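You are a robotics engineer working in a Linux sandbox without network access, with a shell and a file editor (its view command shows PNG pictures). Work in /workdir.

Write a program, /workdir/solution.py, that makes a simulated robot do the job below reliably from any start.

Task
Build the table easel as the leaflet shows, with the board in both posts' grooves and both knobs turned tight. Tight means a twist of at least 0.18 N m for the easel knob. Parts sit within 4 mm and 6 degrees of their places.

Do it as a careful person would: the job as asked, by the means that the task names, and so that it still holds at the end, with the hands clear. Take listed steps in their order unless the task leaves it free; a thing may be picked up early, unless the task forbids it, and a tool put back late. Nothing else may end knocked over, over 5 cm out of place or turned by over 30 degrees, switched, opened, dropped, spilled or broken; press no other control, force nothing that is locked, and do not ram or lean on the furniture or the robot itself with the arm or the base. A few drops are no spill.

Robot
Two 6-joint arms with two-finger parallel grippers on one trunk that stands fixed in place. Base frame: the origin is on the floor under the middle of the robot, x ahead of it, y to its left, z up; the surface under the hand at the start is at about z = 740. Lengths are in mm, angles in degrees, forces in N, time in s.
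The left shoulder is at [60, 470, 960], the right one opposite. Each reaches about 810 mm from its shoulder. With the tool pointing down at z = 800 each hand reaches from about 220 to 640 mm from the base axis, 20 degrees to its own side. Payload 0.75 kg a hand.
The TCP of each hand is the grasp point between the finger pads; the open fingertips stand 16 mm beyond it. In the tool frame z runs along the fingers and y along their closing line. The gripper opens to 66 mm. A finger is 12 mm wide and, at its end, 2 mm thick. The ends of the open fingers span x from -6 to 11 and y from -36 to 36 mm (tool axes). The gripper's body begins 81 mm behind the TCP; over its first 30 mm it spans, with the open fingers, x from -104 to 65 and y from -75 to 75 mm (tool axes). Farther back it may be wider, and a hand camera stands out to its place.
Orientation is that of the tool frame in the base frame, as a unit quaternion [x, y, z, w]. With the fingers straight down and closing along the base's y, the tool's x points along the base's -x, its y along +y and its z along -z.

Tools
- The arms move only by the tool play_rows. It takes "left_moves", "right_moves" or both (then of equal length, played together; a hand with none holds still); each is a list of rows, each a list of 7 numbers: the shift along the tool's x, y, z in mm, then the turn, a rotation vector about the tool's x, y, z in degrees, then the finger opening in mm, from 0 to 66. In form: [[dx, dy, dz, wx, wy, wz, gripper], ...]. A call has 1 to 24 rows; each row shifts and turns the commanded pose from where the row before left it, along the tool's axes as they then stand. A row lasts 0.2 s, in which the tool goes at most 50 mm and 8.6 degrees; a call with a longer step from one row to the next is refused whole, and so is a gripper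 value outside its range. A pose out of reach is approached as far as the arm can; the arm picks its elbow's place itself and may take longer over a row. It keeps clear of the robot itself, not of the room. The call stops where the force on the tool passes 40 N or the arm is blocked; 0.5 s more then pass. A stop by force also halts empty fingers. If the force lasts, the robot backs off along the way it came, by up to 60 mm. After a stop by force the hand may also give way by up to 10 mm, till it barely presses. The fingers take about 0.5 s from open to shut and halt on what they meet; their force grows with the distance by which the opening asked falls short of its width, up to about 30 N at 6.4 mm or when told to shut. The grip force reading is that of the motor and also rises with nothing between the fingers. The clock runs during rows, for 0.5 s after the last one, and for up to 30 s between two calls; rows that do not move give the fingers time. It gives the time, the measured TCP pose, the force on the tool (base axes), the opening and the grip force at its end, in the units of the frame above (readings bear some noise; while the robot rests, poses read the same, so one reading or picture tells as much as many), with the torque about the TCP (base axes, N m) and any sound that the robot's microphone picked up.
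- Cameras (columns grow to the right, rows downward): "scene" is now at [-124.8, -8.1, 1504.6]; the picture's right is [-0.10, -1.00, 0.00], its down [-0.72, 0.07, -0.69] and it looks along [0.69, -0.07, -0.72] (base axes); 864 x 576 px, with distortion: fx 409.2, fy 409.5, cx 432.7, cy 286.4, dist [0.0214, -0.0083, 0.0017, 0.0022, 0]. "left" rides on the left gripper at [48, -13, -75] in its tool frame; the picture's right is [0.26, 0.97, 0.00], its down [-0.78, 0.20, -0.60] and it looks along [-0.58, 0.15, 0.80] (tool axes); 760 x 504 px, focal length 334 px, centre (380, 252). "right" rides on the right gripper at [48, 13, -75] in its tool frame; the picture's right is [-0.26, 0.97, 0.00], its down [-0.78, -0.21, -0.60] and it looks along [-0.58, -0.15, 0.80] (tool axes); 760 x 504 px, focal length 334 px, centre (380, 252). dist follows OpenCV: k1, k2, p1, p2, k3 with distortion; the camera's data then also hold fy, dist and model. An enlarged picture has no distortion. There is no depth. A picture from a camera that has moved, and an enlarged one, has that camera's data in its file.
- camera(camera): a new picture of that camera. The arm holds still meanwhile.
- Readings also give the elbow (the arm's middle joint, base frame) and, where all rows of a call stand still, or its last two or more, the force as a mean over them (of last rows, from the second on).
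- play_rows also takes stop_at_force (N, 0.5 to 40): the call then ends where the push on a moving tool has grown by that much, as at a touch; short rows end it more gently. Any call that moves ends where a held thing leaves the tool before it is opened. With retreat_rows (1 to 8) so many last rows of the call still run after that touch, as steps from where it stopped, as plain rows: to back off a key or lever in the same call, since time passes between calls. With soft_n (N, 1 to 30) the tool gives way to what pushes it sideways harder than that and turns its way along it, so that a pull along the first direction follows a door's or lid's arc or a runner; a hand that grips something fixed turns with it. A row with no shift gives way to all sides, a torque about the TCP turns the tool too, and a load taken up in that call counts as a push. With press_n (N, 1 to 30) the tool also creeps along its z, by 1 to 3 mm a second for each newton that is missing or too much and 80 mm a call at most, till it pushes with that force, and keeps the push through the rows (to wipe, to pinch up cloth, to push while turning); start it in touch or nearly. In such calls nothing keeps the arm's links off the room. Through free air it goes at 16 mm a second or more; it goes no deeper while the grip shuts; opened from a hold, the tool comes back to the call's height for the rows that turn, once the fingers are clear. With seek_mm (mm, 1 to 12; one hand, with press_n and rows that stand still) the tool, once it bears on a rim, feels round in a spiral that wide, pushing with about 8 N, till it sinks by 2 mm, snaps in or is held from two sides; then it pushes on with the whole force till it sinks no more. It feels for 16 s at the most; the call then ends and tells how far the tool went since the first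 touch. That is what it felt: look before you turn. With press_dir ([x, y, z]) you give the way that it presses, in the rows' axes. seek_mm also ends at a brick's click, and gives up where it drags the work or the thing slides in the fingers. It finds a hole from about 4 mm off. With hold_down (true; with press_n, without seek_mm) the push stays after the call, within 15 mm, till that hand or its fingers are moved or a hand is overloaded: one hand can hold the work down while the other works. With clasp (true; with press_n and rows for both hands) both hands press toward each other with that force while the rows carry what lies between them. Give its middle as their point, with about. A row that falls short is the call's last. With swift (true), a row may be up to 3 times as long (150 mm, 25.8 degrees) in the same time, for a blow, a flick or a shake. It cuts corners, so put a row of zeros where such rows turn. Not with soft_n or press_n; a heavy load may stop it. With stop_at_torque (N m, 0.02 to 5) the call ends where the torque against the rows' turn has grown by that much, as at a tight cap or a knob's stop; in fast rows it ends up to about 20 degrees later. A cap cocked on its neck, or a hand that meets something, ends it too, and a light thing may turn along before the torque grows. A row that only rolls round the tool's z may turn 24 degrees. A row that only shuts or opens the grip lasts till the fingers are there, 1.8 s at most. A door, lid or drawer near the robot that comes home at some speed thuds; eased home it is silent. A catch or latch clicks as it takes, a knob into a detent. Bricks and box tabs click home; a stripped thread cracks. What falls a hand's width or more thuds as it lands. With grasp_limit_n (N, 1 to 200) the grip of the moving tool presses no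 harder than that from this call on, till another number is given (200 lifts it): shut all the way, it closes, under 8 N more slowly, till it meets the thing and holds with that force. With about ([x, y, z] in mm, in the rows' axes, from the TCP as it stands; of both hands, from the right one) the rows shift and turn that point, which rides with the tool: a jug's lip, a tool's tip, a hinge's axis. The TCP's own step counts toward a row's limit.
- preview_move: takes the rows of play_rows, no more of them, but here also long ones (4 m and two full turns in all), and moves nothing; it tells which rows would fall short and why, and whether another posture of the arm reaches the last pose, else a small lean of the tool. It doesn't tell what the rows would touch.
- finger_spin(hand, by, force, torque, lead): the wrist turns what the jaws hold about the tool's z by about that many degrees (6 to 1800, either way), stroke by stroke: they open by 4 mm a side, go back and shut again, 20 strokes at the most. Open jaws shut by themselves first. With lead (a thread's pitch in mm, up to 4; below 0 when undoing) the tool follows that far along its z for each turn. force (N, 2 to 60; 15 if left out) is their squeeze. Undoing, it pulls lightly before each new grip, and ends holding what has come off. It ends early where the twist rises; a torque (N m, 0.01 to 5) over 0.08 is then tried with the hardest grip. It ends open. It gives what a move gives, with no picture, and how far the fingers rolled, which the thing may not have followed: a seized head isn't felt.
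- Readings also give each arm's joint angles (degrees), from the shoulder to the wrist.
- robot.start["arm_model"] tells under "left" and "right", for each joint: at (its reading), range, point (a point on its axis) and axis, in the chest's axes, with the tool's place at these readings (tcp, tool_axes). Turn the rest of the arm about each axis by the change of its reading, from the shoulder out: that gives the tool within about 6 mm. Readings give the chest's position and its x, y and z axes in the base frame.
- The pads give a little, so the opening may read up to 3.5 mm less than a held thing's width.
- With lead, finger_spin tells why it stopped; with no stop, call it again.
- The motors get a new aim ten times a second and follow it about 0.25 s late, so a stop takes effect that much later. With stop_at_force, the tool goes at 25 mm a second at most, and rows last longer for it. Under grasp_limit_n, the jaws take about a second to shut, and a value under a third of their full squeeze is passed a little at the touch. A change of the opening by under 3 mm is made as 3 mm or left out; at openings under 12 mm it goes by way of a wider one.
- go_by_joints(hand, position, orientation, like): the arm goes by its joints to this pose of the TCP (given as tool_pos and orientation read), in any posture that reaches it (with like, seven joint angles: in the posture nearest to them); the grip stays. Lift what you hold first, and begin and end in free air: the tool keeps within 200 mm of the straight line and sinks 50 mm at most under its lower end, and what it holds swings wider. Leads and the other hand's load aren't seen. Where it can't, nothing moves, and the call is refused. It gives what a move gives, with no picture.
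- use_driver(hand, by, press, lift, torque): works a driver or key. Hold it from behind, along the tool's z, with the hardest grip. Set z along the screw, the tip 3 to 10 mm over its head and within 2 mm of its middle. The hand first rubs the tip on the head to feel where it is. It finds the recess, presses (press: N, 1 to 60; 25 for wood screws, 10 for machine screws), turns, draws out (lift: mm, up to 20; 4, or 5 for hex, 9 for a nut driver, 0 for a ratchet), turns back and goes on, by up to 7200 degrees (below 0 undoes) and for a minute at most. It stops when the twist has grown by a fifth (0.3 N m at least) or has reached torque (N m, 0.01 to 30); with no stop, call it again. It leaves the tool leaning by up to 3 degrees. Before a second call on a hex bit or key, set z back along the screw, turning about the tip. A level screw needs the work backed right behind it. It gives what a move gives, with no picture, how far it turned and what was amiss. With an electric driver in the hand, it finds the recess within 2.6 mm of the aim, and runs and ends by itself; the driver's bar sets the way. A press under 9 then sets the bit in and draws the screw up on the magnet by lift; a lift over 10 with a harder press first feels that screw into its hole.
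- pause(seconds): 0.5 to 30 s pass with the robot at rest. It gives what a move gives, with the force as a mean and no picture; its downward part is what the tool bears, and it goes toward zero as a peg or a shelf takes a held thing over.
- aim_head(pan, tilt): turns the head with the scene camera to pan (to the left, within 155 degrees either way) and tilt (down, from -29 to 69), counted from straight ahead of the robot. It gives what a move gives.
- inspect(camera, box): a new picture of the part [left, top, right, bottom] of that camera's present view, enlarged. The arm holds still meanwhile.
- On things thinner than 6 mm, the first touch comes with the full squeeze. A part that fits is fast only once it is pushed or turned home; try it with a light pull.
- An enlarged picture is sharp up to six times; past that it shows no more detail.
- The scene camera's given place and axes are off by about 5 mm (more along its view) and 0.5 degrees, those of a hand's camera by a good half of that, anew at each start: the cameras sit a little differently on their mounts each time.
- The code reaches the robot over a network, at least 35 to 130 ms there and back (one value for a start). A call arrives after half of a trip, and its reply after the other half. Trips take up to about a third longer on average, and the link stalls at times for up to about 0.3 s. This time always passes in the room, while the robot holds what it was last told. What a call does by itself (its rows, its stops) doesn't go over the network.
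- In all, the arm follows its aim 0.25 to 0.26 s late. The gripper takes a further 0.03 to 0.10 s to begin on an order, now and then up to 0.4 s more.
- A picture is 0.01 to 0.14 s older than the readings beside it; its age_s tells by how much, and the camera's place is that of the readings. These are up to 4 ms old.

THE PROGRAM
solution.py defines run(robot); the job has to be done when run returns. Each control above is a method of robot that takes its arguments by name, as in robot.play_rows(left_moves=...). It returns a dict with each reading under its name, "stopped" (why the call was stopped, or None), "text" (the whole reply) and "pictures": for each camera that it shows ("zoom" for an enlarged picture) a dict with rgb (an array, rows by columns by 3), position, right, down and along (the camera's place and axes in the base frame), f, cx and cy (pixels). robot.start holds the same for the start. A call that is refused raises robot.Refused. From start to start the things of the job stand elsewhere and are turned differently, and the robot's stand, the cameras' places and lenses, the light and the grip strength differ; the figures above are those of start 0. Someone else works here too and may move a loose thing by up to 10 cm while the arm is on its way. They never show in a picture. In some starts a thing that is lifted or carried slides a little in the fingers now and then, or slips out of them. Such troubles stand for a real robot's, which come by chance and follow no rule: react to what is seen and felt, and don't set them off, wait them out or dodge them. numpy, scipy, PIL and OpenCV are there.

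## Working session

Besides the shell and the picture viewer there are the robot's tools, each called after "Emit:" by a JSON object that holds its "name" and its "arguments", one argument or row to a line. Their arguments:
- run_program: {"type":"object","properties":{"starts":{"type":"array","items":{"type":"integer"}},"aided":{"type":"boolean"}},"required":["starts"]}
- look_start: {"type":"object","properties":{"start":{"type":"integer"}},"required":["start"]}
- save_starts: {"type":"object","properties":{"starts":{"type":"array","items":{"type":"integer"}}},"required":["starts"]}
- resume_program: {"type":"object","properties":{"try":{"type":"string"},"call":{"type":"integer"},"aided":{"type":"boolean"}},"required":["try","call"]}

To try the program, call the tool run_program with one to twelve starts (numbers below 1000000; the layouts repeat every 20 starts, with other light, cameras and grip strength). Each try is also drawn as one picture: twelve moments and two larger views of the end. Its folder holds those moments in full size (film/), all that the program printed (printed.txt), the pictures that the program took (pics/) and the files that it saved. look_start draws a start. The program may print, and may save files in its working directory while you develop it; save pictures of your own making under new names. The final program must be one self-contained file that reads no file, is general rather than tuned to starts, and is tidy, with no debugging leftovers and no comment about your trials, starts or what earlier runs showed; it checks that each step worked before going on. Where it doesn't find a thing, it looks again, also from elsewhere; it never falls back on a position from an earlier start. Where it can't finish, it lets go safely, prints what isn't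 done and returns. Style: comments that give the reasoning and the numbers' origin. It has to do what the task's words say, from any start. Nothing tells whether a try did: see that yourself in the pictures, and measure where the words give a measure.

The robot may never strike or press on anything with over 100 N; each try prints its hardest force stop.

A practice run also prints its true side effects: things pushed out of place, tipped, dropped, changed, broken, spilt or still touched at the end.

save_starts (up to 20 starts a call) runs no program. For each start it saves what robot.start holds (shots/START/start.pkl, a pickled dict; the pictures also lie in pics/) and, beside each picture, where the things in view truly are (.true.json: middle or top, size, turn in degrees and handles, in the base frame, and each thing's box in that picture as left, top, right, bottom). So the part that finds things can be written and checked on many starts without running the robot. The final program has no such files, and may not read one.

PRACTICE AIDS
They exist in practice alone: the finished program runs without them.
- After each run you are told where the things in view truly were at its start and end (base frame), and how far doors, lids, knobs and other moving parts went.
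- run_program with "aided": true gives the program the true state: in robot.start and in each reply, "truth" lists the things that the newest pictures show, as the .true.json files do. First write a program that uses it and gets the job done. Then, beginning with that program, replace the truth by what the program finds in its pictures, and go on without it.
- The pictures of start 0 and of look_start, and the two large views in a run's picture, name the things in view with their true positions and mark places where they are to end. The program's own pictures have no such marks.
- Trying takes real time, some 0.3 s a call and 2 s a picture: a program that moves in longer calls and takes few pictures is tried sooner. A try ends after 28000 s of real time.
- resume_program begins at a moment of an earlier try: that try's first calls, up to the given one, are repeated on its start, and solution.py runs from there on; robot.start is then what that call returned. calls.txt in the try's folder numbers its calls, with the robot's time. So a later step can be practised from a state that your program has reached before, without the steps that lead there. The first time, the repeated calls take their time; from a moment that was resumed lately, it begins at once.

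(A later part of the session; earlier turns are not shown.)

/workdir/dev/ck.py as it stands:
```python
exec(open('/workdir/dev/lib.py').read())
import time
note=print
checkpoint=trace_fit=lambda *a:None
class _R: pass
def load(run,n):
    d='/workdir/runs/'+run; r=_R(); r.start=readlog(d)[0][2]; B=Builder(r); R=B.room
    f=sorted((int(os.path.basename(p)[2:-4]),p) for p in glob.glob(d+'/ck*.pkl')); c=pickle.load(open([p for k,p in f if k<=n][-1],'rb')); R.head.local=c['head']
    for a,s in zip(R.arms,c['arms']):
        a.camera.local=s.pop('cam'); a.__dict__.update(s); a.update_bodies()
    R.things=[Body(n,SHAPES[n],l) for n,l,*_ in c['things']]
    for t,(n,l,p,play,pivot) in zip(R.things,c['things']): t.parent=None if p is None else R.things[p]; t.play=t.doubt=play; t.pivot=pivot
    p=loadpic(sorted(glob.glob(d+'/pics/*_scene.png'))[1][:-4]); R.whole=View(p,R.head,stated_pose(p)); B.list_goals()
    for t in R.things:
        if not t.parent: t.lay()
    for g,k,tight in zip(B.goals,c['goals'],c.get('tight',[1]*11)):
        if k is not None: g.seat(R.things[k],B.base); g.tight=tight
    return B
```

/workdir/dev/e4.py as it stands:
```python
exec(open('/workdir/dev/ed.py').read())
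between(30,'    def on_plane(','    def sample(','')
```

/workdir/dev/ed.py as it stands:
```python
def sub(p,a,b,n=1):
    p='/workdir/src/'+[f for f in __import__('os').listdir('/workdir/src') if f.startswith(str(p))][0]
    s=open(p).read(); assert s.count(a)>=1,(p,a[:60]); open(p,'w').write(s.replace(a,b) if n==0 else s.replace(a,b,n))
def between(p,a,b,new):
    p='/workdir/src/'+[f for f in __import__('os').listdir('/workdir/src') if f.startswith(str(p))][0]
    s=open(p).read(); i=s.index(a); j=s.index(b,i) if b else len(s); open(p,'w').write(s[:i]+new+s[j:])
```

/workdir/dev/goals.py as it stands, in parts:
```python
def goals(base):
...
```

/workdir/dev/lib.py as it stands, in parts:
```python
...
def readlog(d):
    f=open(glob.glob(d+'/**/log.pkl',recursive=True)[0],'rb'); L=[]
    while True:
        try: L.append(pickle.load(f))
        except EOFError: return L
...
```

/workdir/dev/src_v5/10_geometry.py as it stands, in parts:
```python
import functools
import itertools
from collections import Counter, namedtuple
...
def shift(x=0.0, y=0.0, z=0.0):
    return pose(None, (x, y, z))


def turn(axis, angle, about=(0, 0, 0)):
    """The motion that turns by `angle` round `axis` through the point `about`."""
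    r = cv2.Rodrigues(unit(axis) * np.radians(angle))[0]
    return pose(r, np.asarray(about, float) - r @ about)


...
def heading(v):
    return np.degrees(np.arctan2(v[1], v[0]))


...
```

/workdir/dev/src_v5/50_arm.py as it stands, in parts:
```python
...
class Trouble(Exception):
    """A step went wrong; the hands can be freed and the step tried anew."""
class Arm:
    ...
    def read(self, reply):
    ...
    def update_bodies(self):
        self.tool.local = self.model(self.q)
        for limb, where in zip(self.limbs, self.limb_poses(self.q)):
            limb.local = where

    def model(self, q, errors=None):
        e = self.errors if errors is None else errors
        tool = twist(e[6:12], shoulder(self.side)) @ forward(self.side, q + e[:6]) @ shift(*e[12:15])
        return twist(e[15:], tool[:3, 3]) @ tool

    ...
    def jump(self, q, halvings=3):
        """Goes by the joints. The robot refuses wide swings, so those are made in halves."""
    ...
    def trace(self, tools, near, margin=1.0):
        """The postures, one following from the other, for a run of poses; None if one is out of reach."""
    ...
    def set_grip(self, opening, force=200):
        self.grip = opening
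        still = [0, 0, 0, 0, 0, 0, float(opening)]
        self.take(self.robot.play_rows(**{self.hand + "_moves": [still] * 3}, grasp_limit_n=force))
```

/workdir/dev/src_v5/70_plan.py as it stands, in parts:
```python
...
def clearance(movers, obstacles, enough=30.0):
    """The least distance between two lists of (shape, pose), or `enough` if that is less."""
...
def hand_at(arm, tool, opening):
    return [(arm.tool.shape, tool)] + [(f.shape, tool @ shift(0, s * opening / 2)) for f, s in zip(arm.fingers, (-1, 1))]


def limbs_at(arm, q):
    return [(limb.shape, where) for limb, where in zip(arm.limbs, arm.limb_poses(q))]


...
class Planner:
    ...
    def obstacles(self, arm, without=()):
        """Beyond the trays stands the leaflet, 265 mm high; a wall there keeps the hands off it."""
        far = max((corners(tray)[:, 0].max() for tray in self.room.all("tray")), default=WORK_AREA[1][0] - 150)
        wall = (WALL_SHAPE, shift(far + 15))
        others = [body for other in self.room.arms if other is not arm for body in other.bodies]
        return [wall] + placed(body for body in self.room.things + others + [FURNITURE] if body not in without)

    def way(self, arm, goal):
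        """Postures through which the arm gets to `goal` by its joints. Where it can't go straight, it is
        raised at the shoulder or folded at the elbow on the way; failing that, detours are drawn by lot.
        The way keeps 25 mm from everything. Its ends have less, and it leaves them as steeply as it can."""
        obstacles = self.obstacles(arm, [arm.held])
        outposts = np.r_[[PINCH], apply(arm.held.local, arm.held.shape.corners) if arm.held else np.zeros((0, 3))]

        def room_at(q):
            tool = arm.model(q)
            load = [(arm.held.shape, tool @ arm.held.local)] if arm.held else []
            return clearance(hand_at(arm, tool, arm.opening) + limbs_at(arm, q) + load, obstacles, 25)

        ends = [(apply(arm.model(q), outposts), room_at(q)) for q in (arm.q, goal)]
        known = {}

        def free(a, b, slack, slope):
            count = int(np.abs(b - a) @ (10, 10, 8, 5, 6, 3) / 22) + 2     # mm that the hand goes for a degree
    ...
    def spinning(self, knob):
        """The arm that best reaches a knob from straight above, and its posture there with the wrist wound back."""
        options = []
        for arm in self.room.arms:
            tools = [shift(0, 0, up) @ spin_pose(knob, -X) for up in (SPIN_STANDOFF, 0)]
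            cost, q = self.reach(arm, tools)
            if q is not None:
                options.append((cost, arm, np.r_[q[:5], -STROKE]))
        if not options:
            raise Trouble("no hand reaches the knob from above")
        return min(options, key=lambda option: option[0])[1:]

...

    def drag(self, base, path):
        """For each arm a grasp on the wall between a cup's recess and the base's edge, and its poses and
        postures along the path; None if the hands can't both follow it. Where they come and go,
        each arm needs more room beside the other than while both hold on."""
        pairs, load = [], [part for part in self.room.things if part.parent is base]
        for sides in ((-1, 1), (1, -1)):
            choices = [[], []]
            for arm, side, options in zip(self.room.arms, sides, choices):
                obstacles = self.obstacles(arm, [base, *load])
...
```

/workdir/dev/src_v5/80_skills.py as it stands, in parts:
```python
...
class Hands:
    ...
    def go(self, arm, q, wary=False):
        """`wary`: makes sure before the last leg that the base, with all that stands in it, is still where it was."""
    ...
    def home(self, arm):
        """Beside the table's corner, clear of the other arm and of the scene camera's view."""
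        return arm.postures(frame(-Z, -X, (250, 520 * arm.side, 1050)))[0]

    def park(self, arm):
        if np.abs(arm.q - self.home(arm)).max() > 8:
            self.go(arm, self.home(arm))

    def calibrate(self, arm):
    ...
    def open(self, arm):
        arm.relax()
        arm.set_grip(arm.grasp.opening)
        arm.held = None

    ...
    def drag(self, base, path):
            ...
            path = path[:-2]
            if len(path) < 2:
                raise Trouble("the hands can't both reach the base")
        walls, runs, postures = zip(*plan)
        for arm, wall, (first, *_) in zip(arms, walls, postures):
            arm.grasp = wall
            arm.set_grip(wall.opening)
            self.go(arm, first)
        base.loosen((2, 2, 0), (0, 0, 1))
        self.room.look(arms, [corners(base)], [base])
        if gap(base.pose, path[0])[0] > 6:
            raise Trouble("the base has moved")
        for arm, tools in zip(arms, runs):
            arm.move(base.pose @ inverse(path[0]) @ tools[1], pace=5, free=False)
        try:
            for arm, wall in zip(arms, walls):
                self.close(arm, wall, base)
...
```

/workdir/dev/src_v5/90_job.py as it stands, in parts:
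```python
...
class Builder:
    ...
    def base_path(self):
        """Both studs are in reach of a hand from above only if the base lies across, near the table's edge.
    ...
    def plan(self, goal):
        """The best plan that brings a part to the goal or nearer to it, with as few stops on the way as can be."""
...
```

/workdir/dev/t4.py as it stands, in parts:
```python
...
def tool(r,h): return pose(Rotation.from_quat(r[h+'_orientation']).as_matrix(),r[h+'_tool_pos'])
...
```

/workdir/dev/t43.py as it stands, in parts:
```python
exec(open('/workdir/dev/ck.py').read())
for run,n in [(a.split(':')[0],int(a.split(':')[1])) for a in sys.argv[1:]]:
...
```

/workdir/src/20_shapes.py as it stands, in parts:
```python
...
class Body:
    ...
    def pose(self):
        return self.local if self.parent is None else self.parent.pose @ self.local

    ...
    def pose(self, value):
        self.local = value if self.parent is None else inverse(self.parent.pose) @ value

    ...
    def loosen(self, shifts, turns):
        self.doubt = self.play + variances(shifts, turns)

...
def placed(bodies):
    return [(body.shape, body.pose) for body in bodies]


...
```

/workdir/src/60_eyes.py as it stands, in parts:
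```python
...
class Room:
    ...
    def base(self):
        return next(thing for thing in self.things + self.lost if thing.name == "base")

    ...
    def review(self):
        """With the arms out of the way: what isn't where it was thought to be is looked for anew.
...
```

```bash
cd /workdir; cat > dev/t51.py <<'E'
exec(open('/workdir/dev/ck.py').read())
B=load('027_start218',44); R=B.room; P=B.planner; path=B.base_path()
print([(p[:2,3].round().tolist(),round(heading(p[:3,0]))) for p in path])
t=time.time(); plan=P.drag(B.base,path[:10]); print(time.time()-t)
arms=R.arms; homes=[a.q.copy() for a in arms]
for a,(wall,tools,qs) in zip(arms,plan): a.opening=wall.opening; print(a.hand,tools[0][:3,3],tools[0][:3,2],tools[0][:3,0])
def put(a,q):
    a.q=q; a.update_bodies()
    for f,s in zip(a.fingers,(-1,1)): f.local=shift(0,s*a.opening/2)
for order in ((0,1),(1,0)):
    for a,q in zip(arms,homes): put(a,q)
    for k in order:
        t=time.time()
        try: print(order,k,np.round(P.way(arms[k],plan[k][2][0])),time.time()-t)
        except Trouble as e: print(order,k,e,time.time()-t)
        put(arms[k],plan[k][2][0])
    for k in order[::-1]:
        a=arms[k]; hand=hand_at(a,a.tool.pose,a.opening)+limbs_at(a,a.q)
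        print(a.hand,[(b.name,round(clearance(hand,placed([b]),60))) for b in R.things+arms[1-k].bodies if clearance(hand,placed([b]),60)<60], clearance(hand,P.obstacles(a)[:1],60))
E
OMP_NUM_THREADS=1 python3 -u dev/t51.py | cut -c1-400
```

```text
[([442.0, -59.0], 175), ([444.0, -47.0], 175), ([447.0, -35.0], 175), ([450.0, -23.0], 175), ([453.0, -10.0], 175), ([453.0, -10.0], -176), ([453.0, -10.0], -167), ([453.0, -10.0], -159), ([453.0, -10.0], -150), ([453.0, -10.0], -142), ([453.0, -10.0], -133), ([453.0, -10.0], -124), ([453.0, -10.0], -116), ([453.0, -10.0], -107), ([453.0, -10.0], -99), ([453.0, -10.0], -90), ([441.0, -8.0], -90), 
drag 10 17.0 [(array([-82. , -80.5,  -8. ]), array([-48.,  56.,  49.,  14.,  56., -49.]), array([-41.,  48.,  63.,  -1.,  69., -80.])), (array([ 82. , -80.5,  -8. ]), array([  63.,   50.,   60.,  -13.,   63., -112.]), array([  60.,   48.,   63.,   -1.,   69., -164.]))]
1.377986192703247
left [514.46  19.08 809.35] [ 0.37 -0.1  -0.92] [-0.92  0.07 -0.38]
right [350.44  25.53 809.11] [ 0.25  0.05 -0.97] [ 0.97 -0.08  0.24]
(0, 1) 0 [[-48.  56.  49.  14.  56. -49.]] 0.4697446823120117
(0, 1) 1 no free way for the right arm 88.16689562797546
right [('base', 22), ('tool', 24), ('forearm', 26)] 60
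left [('base', 19), ('tool', 24), ('finger', 52), ('finger', 52), ('forearm', 26)] 60
(1, 0) 1 [[  63.   50.   60.  -13.   63. -112.]] 0.4411299228668213
(1, 0) 0 [[-48.  56.  49.  14.  56. -49.]] 29.566223859786987
left [('base', 19), ('tool', 24), ('finger', 52), ('finger', 52), ('forearm', 26)] 60
right [('base', 22), ('tool', 24), ('forearm', 26)] 60
```

```bash
cd /workdir; python3 - <<'E'
exec(open('/workdir/dev/ed.py').read())
sub(70,'''    def way(self, arm, goal):
''','''    def ways(self, goals):
        """Ways to a posture for each of some arms, in the order in which they go. One may bar the other's way,
        so both orders are tried; as a rule the hand nearer the robot has to come first and leave last."""
        arms = sorted(goals, key=lambda arm: arm.model(goals[arm])[0, 3] - arm.tool.pose[0, 3])
        for order in itertools.permutations(arms):
            ways = []
            with contextlib.suppress(Trouble):
                for arm in order:
                    ways.append((arm, self.way(arm, goals[arm], [(other, way[-1]) for other, way in ways])))
                return ways
        raise Trouble(f"no free way for the {' and '.join(arm.hand for arm in arms)} arm")

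    def way(self, arm, goal, moved=()):
''')
sub(70,'''it leaves them as steeply as it can."""
        obstacles = self.obstacles(arm, [arm.held])
''','''it leaves them as steeply as it can.
        `moved` lists the other arm and its posture, if that arm goes first."""
        obstacles = self.obstacles(arm, [arm.held, *(body for other, _ in moved for body in other.bodies)])
        for other, q in moved:
            obstacles += hand_at(other, other.model(q), other.opening) + limbs_at(other, q)
''')
sub(10,'import functools\n','import contextlib\nimport functools\n')
sub(80,'''    def park(self, arm):
        if np.abs(arm.q - self.home(arm)).max() > 8:
            self.go(arm, self.home(arm))
''','''    def follow(self, ways):
        for arm, way in ways:
            for q in way:
                arm.jump(q)

    def park(self, *arms):
        self.follow(self.planner.ways({arm: self.home(arm) for arm in arms if np.abs(arm.q - self.home(arm)).max() > 8}))
''')
sub(90,'''        for arm in self.room.arms:
            self.hands.park(arm)
        self.room.review()
''','''        self.hands.park(*self.room.arms)
        self.room.review()
''')
between(80,'    def drag(self, base, path):','        base.loosen((2, 2, 0), (0, 0, 1))','''    def plan_drag(self, base, path):
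        """As much of a path as one grasp allows that both hands can get to, that grasp, and their ways there."""
        while len(path) > 1:
            if plan := self.planner.drag(base, path):
                walls, runs, postures = zip(*plan)
                with contextlib.suppress(Trouble):
                    return path, walls, runs, self.planner.ways({arm: run[0] for arm, run in zip(self.room.arms, postures)})
            path = path[:len(path) // 2] if plan else path[:-2]
        raise Trouble("the hands can't both reach the base")

    def drag(self, base, path):
        """Slides the base along a path, held at its two ends."""
        arms = self.room.arms
        path, walls, runs, ways = self.plan_drag(base, path)
        for arm, wall in zip(arms, walls):
            arm.grasp = wall
            arm.set_grip(wall.opening)
        self.follow(ways)
''')
E
cat > dev/t52.py <<'E'
"""dry drags from the first checkpoint of runs, with jitter of the base"""
exec(open('/workdir/dev/ck.py').read())
note=lambda *a:None
for run in sys.argv[1:]:
  run,_,k=run.partition(':')
  for trial in range(int(k or 1)):
    B=load(run,44 if run.endswith('218') else 0) if run.endswith('218') else None
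    if B is None:
        d='/workdir/runs/'+run; n=min(int(os.path.basename(p)[2:-4]) for p in glob.glob(d+'/ck*.pkl')); B=load(run,n)
        T=[t for t in readlog(d)[0][2]['truth'] if t['name']=='easel base'][0] if False else None
    R=B.room; P=B.planner; arms=R.arms; homes=[B.hands.home(a) for a in arms]
    rng=np.random.default_rng(trial)
    if trial: B.base.pose=shift(*rng.normal(0,(12,12)))@B.base.pose@turn(Z,rng.normal(0,4))
    def put(a,q):
        a.q=q; a.update_bodies()
        for f,s in zip(a.fingers,(-1,1)): f.local=shift(0,s*a.opening/2)
    out=[]; t=time.time()
    for leg in range(6):
        for a,q in zip(arms,homes): a.opening=66; put(a,q)
        path=B.base_path()
        if not path: out.append('done'); break
        try: p,walls,runs,ways=B.hands.plan_drag(B.base,path)
        except Trouble as e: out.append(str(e)); break
        B.base.pose=p[-1]
        for a,w,r in zip(arms,walls,runs): a.opening=w.opening; put(a,a.trace(r,dict(ways)[a][-1])[-1])
        try: back=''.join(a.hand[0] for a,_ in P.ways(dict(zip(arms,homes))))
        except Trouble as e: back='NO WAY BACK'
        out.append('%d/%d %s %s %ds'%(len(p),len(path),''.join(a.hand[0] for a,_ in ways),back,time.time()-t))
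    print(run,trial,out,flush=True)
E
OMP_NUM_THREADS=1 nohup python3 -u dev/t52.py 027_start218:10 > dev/o1.txt 2>&1 &
for s in 117 219 206 201 232 211 229 214 222; do echo "== $s"; grep "TROUBLE\|refind\|lost\|relocate\|FORCED\|STOPPED\|SOUND\|TIGHT\|LEAN\|no match\|found " runs/027_start$s/notes.txt | cut -c1-170; done
```

```text
== 117
[90] REFUSED go_by_joints it found no way there; nothing moved
[126] REFUSED go_by_joints it found no way there; nothing moved
[127] REFUSED go_by_joints it found no way there; nothing moved
[148] REFUSED go_by_joints it found no way there; nothing moved
[203] REFUSED go_by_joints it found no way there; nothing moved
[204] REFUSED go_by_joints it found no way there; nothing moved
[245] REFUSED go_by_joints it found no way there; nothing moved
[252]    relocate right 166 0.99 [ 1.62  0.06 -0.53  0.26  0.44  0.67]
[334] REFUSED go_by_joints it found no way there; nothing moved
[334] REFUSED go_by_joints it found no way there; nothing moved
[335] REFUSED go_by_joints it found no way there; nothing moved
[477]    refind post True [-0.27 -0.03  0.45 -0.03  0.1  -0.68]  0.75
[575] TIGHT 2 0.3 6.05 [0.11 0.06 0.08 0.09 0.11 0.09 0.14]
[579]    refind post True [-0.06 -0.48 -0.28 -0.28 -0.05  0.31]  0.45
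[615]    refind post True [-0.14  0.04 -0.01 -1.32  0.25 -0.31]  1.0
[714] TIGHT 2 0.3 6.04 [0.09 0.12 0.1  0.08 0.13 0.08 0.11]
[717]    refind post True [-0.33 -0.42 -0.16 -0.93  0.18  0.46]  1.0
[815]    refind cup True [ 0.37 -0.32  1.4  -0.35 -0.36  0.39]  0.99
[816] LEAN [  0.08  -0.46 165.18] [-99.71  -0.39 170.08] [ 99.65  -0.55 170.82]
[818]    refind post True [ 0.21 -0.23 -0.01 -1.2   0.02  0.31]  1.0
[819]    refind cup True [-0.35  1.24 -1.14  0.47  0.2   0.41]  1.0
== 219
[83] REFUSED go_by_joints it found no way there; nothing moved
[119] REFUSED go_by_joints it found no way there; nothing moved
[120] REFUSED go_by_joints it found no way there; nothing moved
[187]    refind roll True [ 0.03  0.17 -0.07 -0.91 -0.15 -0.09]  0.95
[203] REFUSED go_by_joints it found no way there; nothing moved
[204] REFUSED go_by_joints it found no way there; nothing moved
[228]    refind roll True [-0.06  0.04 -0.03 -0.43 -0.1  -0.09]  0.96
[243] REFUSED go_by_joints it found no way there; nothing moved
[244] REFUSED go_by_joints it found no way there; nothing moved
[278]    refind board True [ 0.64 -6.03 -0.03  0.05 -0.17 -0.69]  0.97
[279]    refind roll True [ 0.12  0.31 -0.28  0.61 -0.03 -0.08]  0.99
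[319]    refind roll True [ 0.1   0.28 -0.23 -0.38 -0.07 -0.08]  0.99
[333] REFUSED go_by_joints it found no way there; nothing moved
[333] REFUSED go_by_joints it found no way there; nothing moved
[334] REFUSED go_by_joints it found no way there; nothing moved
[389]    refind cup True [-6.28  2.08 -0.28 -0.01  0.15 -0.06]  0.96
[390]    refind cup True [-7.    2.58 -0.03 -0.05 -0.19  0.33]  1.0
[403] REFUSED go_by_joints it found no way there; nothing moved
[567] TIGHT 2 -0.1 6.06 [0.07 0.02 0.08 0.06 0.05 0.09 0.11]
[704] TIGHT 2 -0.2 6.04 [0.1  0.11 0.14 0.09 0.08 0.07 0.11]
[802] LEAN [ -0.1   -0.71 164.7 ] [ 99.96  -0.94 170.51] [-100.47   -0.75  169.96]
== 206
[123] REFUSED go_by_joints it found no way there; nothing moved
[124] REFUSED go_by_joints it found no way there; nothing moved
[171] REFUSED go_by_joints it found no way there; nothing moved
[172] REFUSED go_by_joints it found no way there; nothing moved
[229]    refind roll True [ 0.02  0.25 -0.29  1.5  -0.04  0.  ]  0.96
[240] STOPPED play_rows stopped in row 8 (right hand): the held thing left the tool; the commanded pose is now the measured one
[240] TROUBLE _advance the right arm was stopped: stopped in row 8 (right hand): the held thing left the tool; the commanded pose is now the measured one 
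[249]    refind roll True [ 0.02  0.26 -0.15  0.43  0.17  0.09]  0.96
[251]    refind post True [-0.83  0.87  1.2   0.17  0.37  0.1 ]  0.9
[265] REFUSED go_by_joints it found no way there; nothing moved
[266] REFUSED go_by_joints it found no way there; nothing moved
[292]    refind roll True [-0.13  0.13 -0.2   0.18  0.15  0.  ]  0.96
[307] REFUSED go_by_joints it found no way there; nothing moved
[308] REFUSED go_by_joints it found no way there; nothing moved
[364]    refind roll True [ 0.2   0.19 -0.29 -0.85 -0.55 -0.5 ]  0.99
[365]    refind fork True [ 0.04  0.    0.13 -0.16  0.08  0.46]  0.95
[405]    refind roll True [ 0.07  0.7  -0.95 -2.31 -0.33 -0.29]  0.99
[406]    refind fork True [-0.    0.   -0.01 -0.09  0.25 -0.2 ]  0.91
[420] STOPPED go_by_joints stopped (left hand): the held thing left the tool; the commanded pose is now the measured one
[420] TROUBLE _advance the left arm was stopped: stopped (left hand): the held thing left the tool; the commanded pose is now the measured one 
[431]    refind board False [10.91 -5.15  1.2   0.07 -0.38 -0.03]  0.04
[431]    lost board [532.49 353.31 759.2 ] False
[432]    refind roll True [ 0.6  -0.68  0.28  2.2  -0.01  0.07]  0.99
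[433]    refind cup False [ -3.9  -15.43  -0.57  -0.07  -0.19  -0.46]  0.15
[433]    lost cup [377.55 389.98 771.39] False
[434]    refind cup True [-1.41  1.74 -0.86  0.11  0.14  0.28]  0.68
[441]    found board [433.02 345.45 776.85] [ 0.25 -0.96  0.09]
[442]    found cup [341.51 399.74 771.  ] [0. 0. 1.]
[457] REFUSED go_by_joints it found no way there; nothing moved
[457] REFUSED go_by_joints it found no way there; nothing moved
[458] REFUSED go_by_joints it found no way there; nothing moved
[465]    refind board True [ 2.88  0.57 16.01 -0.61 18.82 -0.32]  1.0
[465] TROUBLE _advance the left hand can't bring the board there as it holds it 
[473]    refind roll True [-0.07 -0.09  0.26  0.4  -0.15 -0.12]  0.99
[474]    refind fork True [0.   0.48 0.28 0.67 0.6  0.31]  0.95
[474] REFUSED go_by_joints it found no way there; nothing moved
[475] REFUSED go_by_joints it found no way there; nothing moved
[475] REFUSED go_by_joints it found no way there; nothing moved
[485]    refind board False [-19.38 -20.07  -0.89  -0.16   0.54   1.98]  0.06
[485] TROUBLE _advance the board isn't where it was expected 
[490]    refind roll True [-0.01 -0.09  0.12  0.14 -0.13 -0.1 ]  0.99
[491]    refind board False [-1.56  9.88 -0.26  0.09  0.05  6.27]  0.04
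[491]    lost board [434.81 347.25 774.87] False
[498]    found board [451.58 386.96 780.8 ] [ 0.21 -0.96  0.16]
[500]    refind roll True [ 0.06 -0.06  0.08  0.12 -0.13 -0.09]  0.99
[516]    found cup [378.48 465.02 771.  ] [-0.  0.  1.]
[687]    refind post True [ 0.54 -0.36 -0.81  0.    0.07 -3.11]  0.79
[783] TIGHT 2 0.4 6.05 [0.06 0.07 0.12 0.09 0.08 0.08 0.12]
[831]    refind post True [ 0.   -0.12  0.36 -0.25  0.07 -0.  ]  0.9
[950] TIGHT 2 -1.2 6.04 [0.13 0.13 0.1  0.1  0.1  0.07 0.13]
[1003]    refind post True [ 0.44 -0.07 -0.32 -0.2   0.02 -0.13]  0.7
[1046] LEAN [  0.4   -0.25 164.89] [-99.39  -0.82 170.46] [100.26  -0.23 169.4 ]
[1048]    refind post True [-0.17  0.64 -0.03 -0.08  0.19  0.  ]  0.59
== 201
[79]    relocate left 954 0.7 [-3.81  3.   -0.12  0.28 -0.58  0.4 ]
[165]    relocate: things have moved 0.37
[165] REFUSED go_by_joints it found no way there; nothing moved
[190]    refind fork True [ 1.39 -5.72 -0.43 -0.01 -0.35  1.74]  0.98
[206] REFUSED go_by_joints it found no way there; nothing moved
[207] REFUSED go_by_joints it found no way there; nothing moved
[291] REFUSED go_by_joints it found no way there; nothing moved
[292] REFUSED go_by_joints it found no way there; nothing moved
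[316] FORCED RECOUNT
[339] REFUSED go_by_joints it found no way there; nothing moved
[340] REFUSED go_by_joints it found no way there; nothing moved
[413] REFUSED go_by_joints it found no way there; nothing moved
[544]    refind post True [ 0.16 -0.56 -0.17 -0.31 -0.07 -0.38]  0.97
[643] TIGHT 2 -0.6 6.05 [0.08 0.06 0.07 0.07 0.09 0.03 0.06]
[647]    refind post True [ 0.07  0.41 -0.14  0.02 -0.05  0.21]  0.7
[647] FORCED RECOUNT
[649]    refind post True [-0.27  0.19  0.02  0.08  0.07  0.77]  0.7
[797] TIGHT 2 0.2 6.04 [0.14 0.13 0.07 0.12 0.09 0.08 0.11]
[801]    refind post True [ 0.73  0.    0.04 -0.09 -0.16  0.78]  0.55
[802]    refind post True [-0.08 -0.62 -0.66 -0.45  0.01 -0.32]  0.81
[853]    refind post True [ 0.02 -0.02  0.05  0.04  0.13 -0.78]  0.44
[854]    refind post True [-0.01 -0.   -0.03 -0.27 -0.17  0.82]  0.55
[860]    relocate left 99 0.89 [-0.71 -0.6   3.67  0.33  0.74  0.11]
[894]    refind post True [-0.62  0.42 -0.17  0.05  0.36  0.02]  0.76
[895] LEAN [ -0.18   0.36 165.17] [-99.5    0.07 169.81] [ 99.22   0.16 170.21]
[897]    refind post True [ 0.11  0.02 -0.04 -0.06 -0.03 -0.08]  0.76
[898]    refind post True [ 0.02 -0.   -0.03  0.03 -0.04 -0.13]  0.55
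== 232
[83] REFUSED go_by_joints it found no way there; nothing moved
[128] REFUSED go_by_joints it found no way there; nothing moved
[129] REFUSED go_by_joints it found no way there; nothing moved
[208] REFUSED go_by_joints it found no way there; nothing moved
[209] REFUSED go_by_joints it found no way there; nothing moved
[265] REFUSED go_by_joints it found no way there; nothing moved
[266] REFUSED go_by_joints it found no way there; nothing moved
[370] REFUSED go_by_joints it found no way there; nothing moved
[370] REFUSED go_by_joints it found no way there; nothing moved
[370] REFUSED go_by_joints it found no way there; nothing moved
[372] REFUSED go_by_joints it found no way there; nothing moved
[429]    refind cup True [-6.27  1.2  -0.89  0.03  0.23  0.14]  0.96
[430]    refind cup True [-7.14  0.82 -0.51  0.05  0.04 -0.45]  0.99
[483]    refind post True [ 0.17 -0.26 -0.44 -0.35  0.09 -0.98]  0.81
[617] TIGHT 2 -0.4 6.05 [0.1  0.14 0.08 0.08 0.13 0.08 0.12]
[666]    refind post True [ 0.05 -0.47 -0.13 -0.38  0.1  -0.  ]  0.86
[783] TIGHT 2 -0.7 6.06 [0.09 0.15 0.15 0.09 0.11 0.1  0.11]
[786]    refind post True [ 0.    0.01 -0.17 -0.14  0.09 -0.  ]  0.79
[856]    refind post True [ 0.56 -0.46 -0.31 -0.47  0.01 -0.72]  0.75
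[894] LEAN [  0.26  -0.32 164.47] [-99.82  -0.67 170.13] [100.3    0.21 169.51]
== 211
[82] REFUSED go_by_joints it found no way there; nothing moved
[129] REFUSED go_by_joints it found no way there; nothing moved
[130] REFUSED go_by_joints it found no way there; nothing moved
[194]    refind roll True [-0.03  0.   -0.08 -0.53 -0.09 -0.06]  0.97
[208] REFUSED go_by_joints it found no way there; nothing moved
[209] REFUSED go_by_joints it found no way there; nothing moved
[235]    refind roll True [-0.04 -0.12  0.05  0.22 -0.11 -0.09]  0.98
[240]    refind post True [ 0.57 -0.47 -0.88 -0.22 -0.32  0.16]  0.88
[249] REFUSED go_by_joints it found no way there; nothing moved
[297]    refind roll True [ 0.19  0.08 -0.18 -0.38  0.16  0.1 ]  0.99
[337]    refind roll True [ 0.19  0.19 -0.35  0.59  0.03  0.02]  0.99
[352] REFUSED go_by_joints it found no way there; nothing moved
[466]    refind post True [ 0.   -0.41 -0.12 -0.25 -0.04  0.61]  0.64
[641] TIGHT 2 0.1 6.05 [0.12 0.07 0.12 0.11 0.11 0.14 0.13]
[645]    refind post True [-0.29 -0.84  0.1  -0.74  0.22 -0.27]  0.93
[686]    refind post True [ 0.26  0.94 -1.08  0.88 -0.21 -0.12]  0.46
[780] TIGHT 2 0.3 6.01 [0.08 0.09 0.08 0.11 0.12 0.11 0.1 ]
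[784]    refind post True [-0.19 -0.25 -0.11  0.75 -0.2  -0.38]  0.46
[855]    refind post True [-0.06 -0.15  0.11  0.96 -0.38  0.58]  0.48
[898]    refind post True [-0.66 -0.48 -0.03  0.61 -0.23 -0.4 ]  0.46
[899] LEAN [ -0.11  -0.64 164.87] [ 99.13  -0.11 169.85] [-99.68  -1.1  170.07]
[901]    refind post True [ 0.17  0.77  0.    0.95 -0.25  0.26]  0.47
== 229
[26]    relocate left 315 0.63 [ 1.65  2.15 -1.39  0.39  0.35 -0.24]
[31]    relocate left 1758 0.94 [ -8.24  10.02 -27.96   4.07   2.75   0.12]
[35]    relocate right 1275 0.76 [6.84 7.14 3.06 4.51 1.98 0.58]
[50]    relocate: things have moved 0.46
[51]    relocate: things have moved 0.33
[51]    refind base False [10.97  4.37  0.23 -0.13  0.09 -4.63]  0.08
[51] TROUBLE _advance the base isn't where it was expected 
[57]    refind base False [ 6.67  4.54 -0.05 -0.01 -0.    0.12]  0.1
[57]    lost base [484.54   2.41 754.91] False
[59]    found base [566.78  39.94 755.  ] [ 0. -0.  1.]
[67]    relocate left -480 0.3 [ -1.21 -13.43   1.99   2.11   0.51   1.84]
[76] TROUBLE _advance the fingers didn't close on the base 
[89]    relocate left 219 0.75 [ 19.55 -10.25  27.35  -2.46  -4.03   1.8 ]
[132] REFUSED go_by_joints it found no way there; nothing moved
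[168] REFUSED go_by_joints it found no way there; nothing moved
[169] REFUSED go_by_joints it found no way there; nothing moved
[233]    refind roll True [ 0.    0.09 -0.19  0.13 -0.04 -0.02]  0.98
[247] REFUSED go_by_joints it found no way there; nothing moved
[248] REFUSED go_by_joints it found no way there; nothing moved
[271] REFUSED go_by_joints it found no way there; nothing moved
[275]    refind roll True [-0.15  0.45 -0.46  0.05 -0.34 -0.21]  0.99
[290] REFUSED go_by_joints it found no way there; nothing moved
[346]    refind roll True [ 0.24  0.49 -0.47  0.09 -0.2  -0.11]  1.0
[384]    refind roll True [ 0.15  0.53 -0.58  0.01 -0.12 -0.09]  1.0
[398] REFUSED go_by_joints it found no way there; nothing moved
[505]    refind board True [-5.02  0.04 -3.85 -2.3  -1.59 -1.91]  0.93
[597]    refind post True [ 0.05 -0.    0.14 -0.12 -0.07  0.81]  0.94
[695] TIGHT 2 -0.8 6.04 [0.06 0.1  0.08 0.07 0.05 0.07 0.08]
[698]    refind post True [ 0.26  0.07 -0.03 -0.09 -0.16  0.63]  0.95
[737]    refind post True [ 0.25 -0.03 -0.05 -0.04 -0.02 -0.2 ]  0.63
[827] TIGHT 2 0.0 6.05 [0.11 0.1  0.13 0.13 0.12 0.14 0.08]
[830]    refind post True [ 0.03  1.03 -0.09  0.26 -0.08  1.56]  0.54
[876]    refind post True [ 0.33 -0.79  0.06 -0.42 -0.15  0.25]  0.54
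[918]    refind post True [-0.36  0.05 -0.1  -0.03  0.04  0.72]  0.63
[919] LEAN [  0.37  -0.17 165.04] [ 99.78  -0.78 170.38] [-99.65   0.25 169.83]
[921]    refind post True [ 0.15  0.56  0.03 -0.22 -0.04  1.04]  0.99
== 214
[45]    relocate: things have moved 0.36
[45]    refind base False [ 0.6   4.24  1.    0.15  0.34 -1.03]  0.21
[45] TROUBLE _advance the base isn't where it was expected 
[51]    refind base False [-8.19 12.48  0.12  0.01  0.04 -2.07]  0.11
[51]    lost base [459.21 -62.99 754.7 ] False
[53]    found base [374.91 -31.44 755.  ] [-0.  0.  1.]
[95] REFUSED go_by_joints it found no way there; nothing moved
[152] REFUSED go_by_joints it found no way there; nothing moved
[153] REFUSED go_by_joints it found no way there; nothing moved
[259] REFUSED go_by_joints it found no way there; nothing moved
[260] REFUSED go_by_joints it found no way there; nothing moved
[295] FORCED RECOUNT
[318] REFUSED go_by_joints it found no way there; nothing moved
[319] REFUSED go_by_joints it found no way there; nothing moved
[374]    refind post True [ 8.6   0.23 15.47 -0.5  20.69  0.47]  0.81
[409] REFUSED go_by_joints it found no way there; nothing moved
[506]    refind cup True [-5.86  1.77  1.04  0.28  0.14 -0.29]  0.99
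[507]    refind cup True [-5.77  0.95 -0.05  0.2   0.11  0.27]  0.98
[652] TIGHT 2 0.5 6.04 [0.04 0.11 0.11 0.08 0.05 0.09 0.11]
[655] FORCED RECOUNT
[823] TIGHT 2 -0.7 6.05 [0.05 0.1  0.09 0.05 0.07 0.06 0.1 ]
[910] LEAN [  0.66  -0.32 164.58] [-98.85  -0.52 170.4 ] [100.04  -0.55 169.82]
== 222
[82] REFUSED go_by_joints it found no way there; nothing moved
[126] REFUSED go_by_joints it found no way there; nothing moved
[127] REFUSED go_by_joints it found no way there; nothing moved
[213] REFUSED go_by_joints it found no way there; nothing moved
[214] REFUSED go_by_joints it found no way there; nothing moved
[251] REFUSED go_by_joints it found no way there; nothing moved
[252] REFUSED go_by_joints it found no way there; nothing moved
[331]    relocate: things have moved 0.25
[333] REFUSED go_by_joints it found no way there; nothing moved
[333] REFUSED go_by_joints it found no way there; nothing moved
[334] REFUSED go_by_joints it found no way there; nothing moved
[393]    refind cup True [-6.83  1.79 -0.26  0.36  0.4  -0.8 ]  1.0
[467]    refind post True [ 0.06 -0.01  0.09 -0.06 -0.01 -0.54]  0.97
[563] TIGHT 2 0.4 6.04 [0.11 0.09 0.11 0.15 0.07 0.13 0.09]
[606]    refind post True [-0.34 -0.42 -0.17 -0.31  0.09  0.61]  0.98
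[708] TIGHT 2 -0.5 6.02 [0.1  0.11 0.11 0.14 0.13 0.1  0.16]
[712]    refind post True [ 0.1   0.    0.07 -0.05  0.09 -0.23]  0.93
[725] TROUBLE _advance no free way for the left arm 
[731] TROUBLE _advance no free way for the left arm 
[736] TROUBLE _advance no free way for the left arm 
[846] LEAN [  0.41   0.66 164.56] [-99.05   0.16 170.19] [ 99.86   0.96 169.25]
```

```bash
cd /workdir; cat dev/o1.txt | tail -40; wc -l src/*.py; cat dev/build.sh; cat dev/t52.py
```

```text
    96 src/10_geometry.py
   310 src/20_shapes.py
   346 src/30_vision.py
    61 src/40_kinematics.py
   263 src/50_arm.py
   454 src/60_eyes.py
   543 src/70_plan.py
   436 src/80_skills.py
   310 src/90_job.py
  2819 total
#!/bin/bash
# build.sh [experiment file or -] [checkpoint file]
cd /workdir
{ cat src/[0-9]*.py; [ -n "$1" ] && [ "$1" != - ] && cat $1
  if [ -n "$2" ]; then echo "_CK='$(base64 -w0 $2)'"; echo "_N0=$(basename $2 .pkl | sed 's/ck0*//')"; else echo "_CK=None;_N0=0"; fi
  cat dev/logger.py; } > solution.py
python3 -c "import runpy; runpy.run_path('solution.py')"
"""dry drags from the first checkpoint of runs, with jitter of the base"""
exec(open('/workdir/dev/ck.py').read())
note=lambda *a:None
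for run in sys.argv[1:]:
  run,_,k=run.partition(':')
  for trial in range(int(k or 1)):
    B=load(run,44 if run.endswith('218') else 0) if run.endswith('218') else None
    if B is None:
        d='/workdir/runs/'+run; n=min(int(os.path.basename(p)[2:-4]) for p in glob.glob(d+'/ck*.pkl')); B=load(run,n)
        T=[t for t in readlog(d)[0][2]['truth'] if t['name']=='easel base'][0] if False else None
    R=B.room; P=B.planner; arms=R.arms; homes=[B.hands.home(a) for a in arms]
    rng=np.random.default_rng(trial)
    if trial: B.base.pose=shift(*rng.normal(0,(12,12)))@B.base.pose@turn(Z,rng.normal(0,4))
    def put(a,q):
        a.q=q; a.update_bodies()
        for f,s in zip(a.fingers,(-1,1)): f.local=shift(0,s*a.opening/2)
    out=[]; t=time.time()
    for leg in range(6):
        for a,q in zip(arms,homes): a.opening=66; put(a,q)
        path=B.base_path()
        if not path: out.append('done'); break
        try: p,walls,runs,ways=B.hands.plan_drag(B.base,path)
        except Trouble as e: out.append(str(e)); break
        B.base.pose=p[-1]
        for a,w,r in zip(arms,walls,runs): a.opening=w.opening; put(a,a.trace(r,dict(ways)[a][-1])[-1])
        try: back=''.join(a.hand[0] for a,_ in P.ways(dict(zip(arms,homes))))
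        except Trouble as e: back='NO WAY BACK'
        out.append('%d/%d %s %s %ds'%(len(p),len(path),''.join(a.hand[0] for a,_ in ways),back,time.time()-t))
    print(run,trial,out,flush=True)
```

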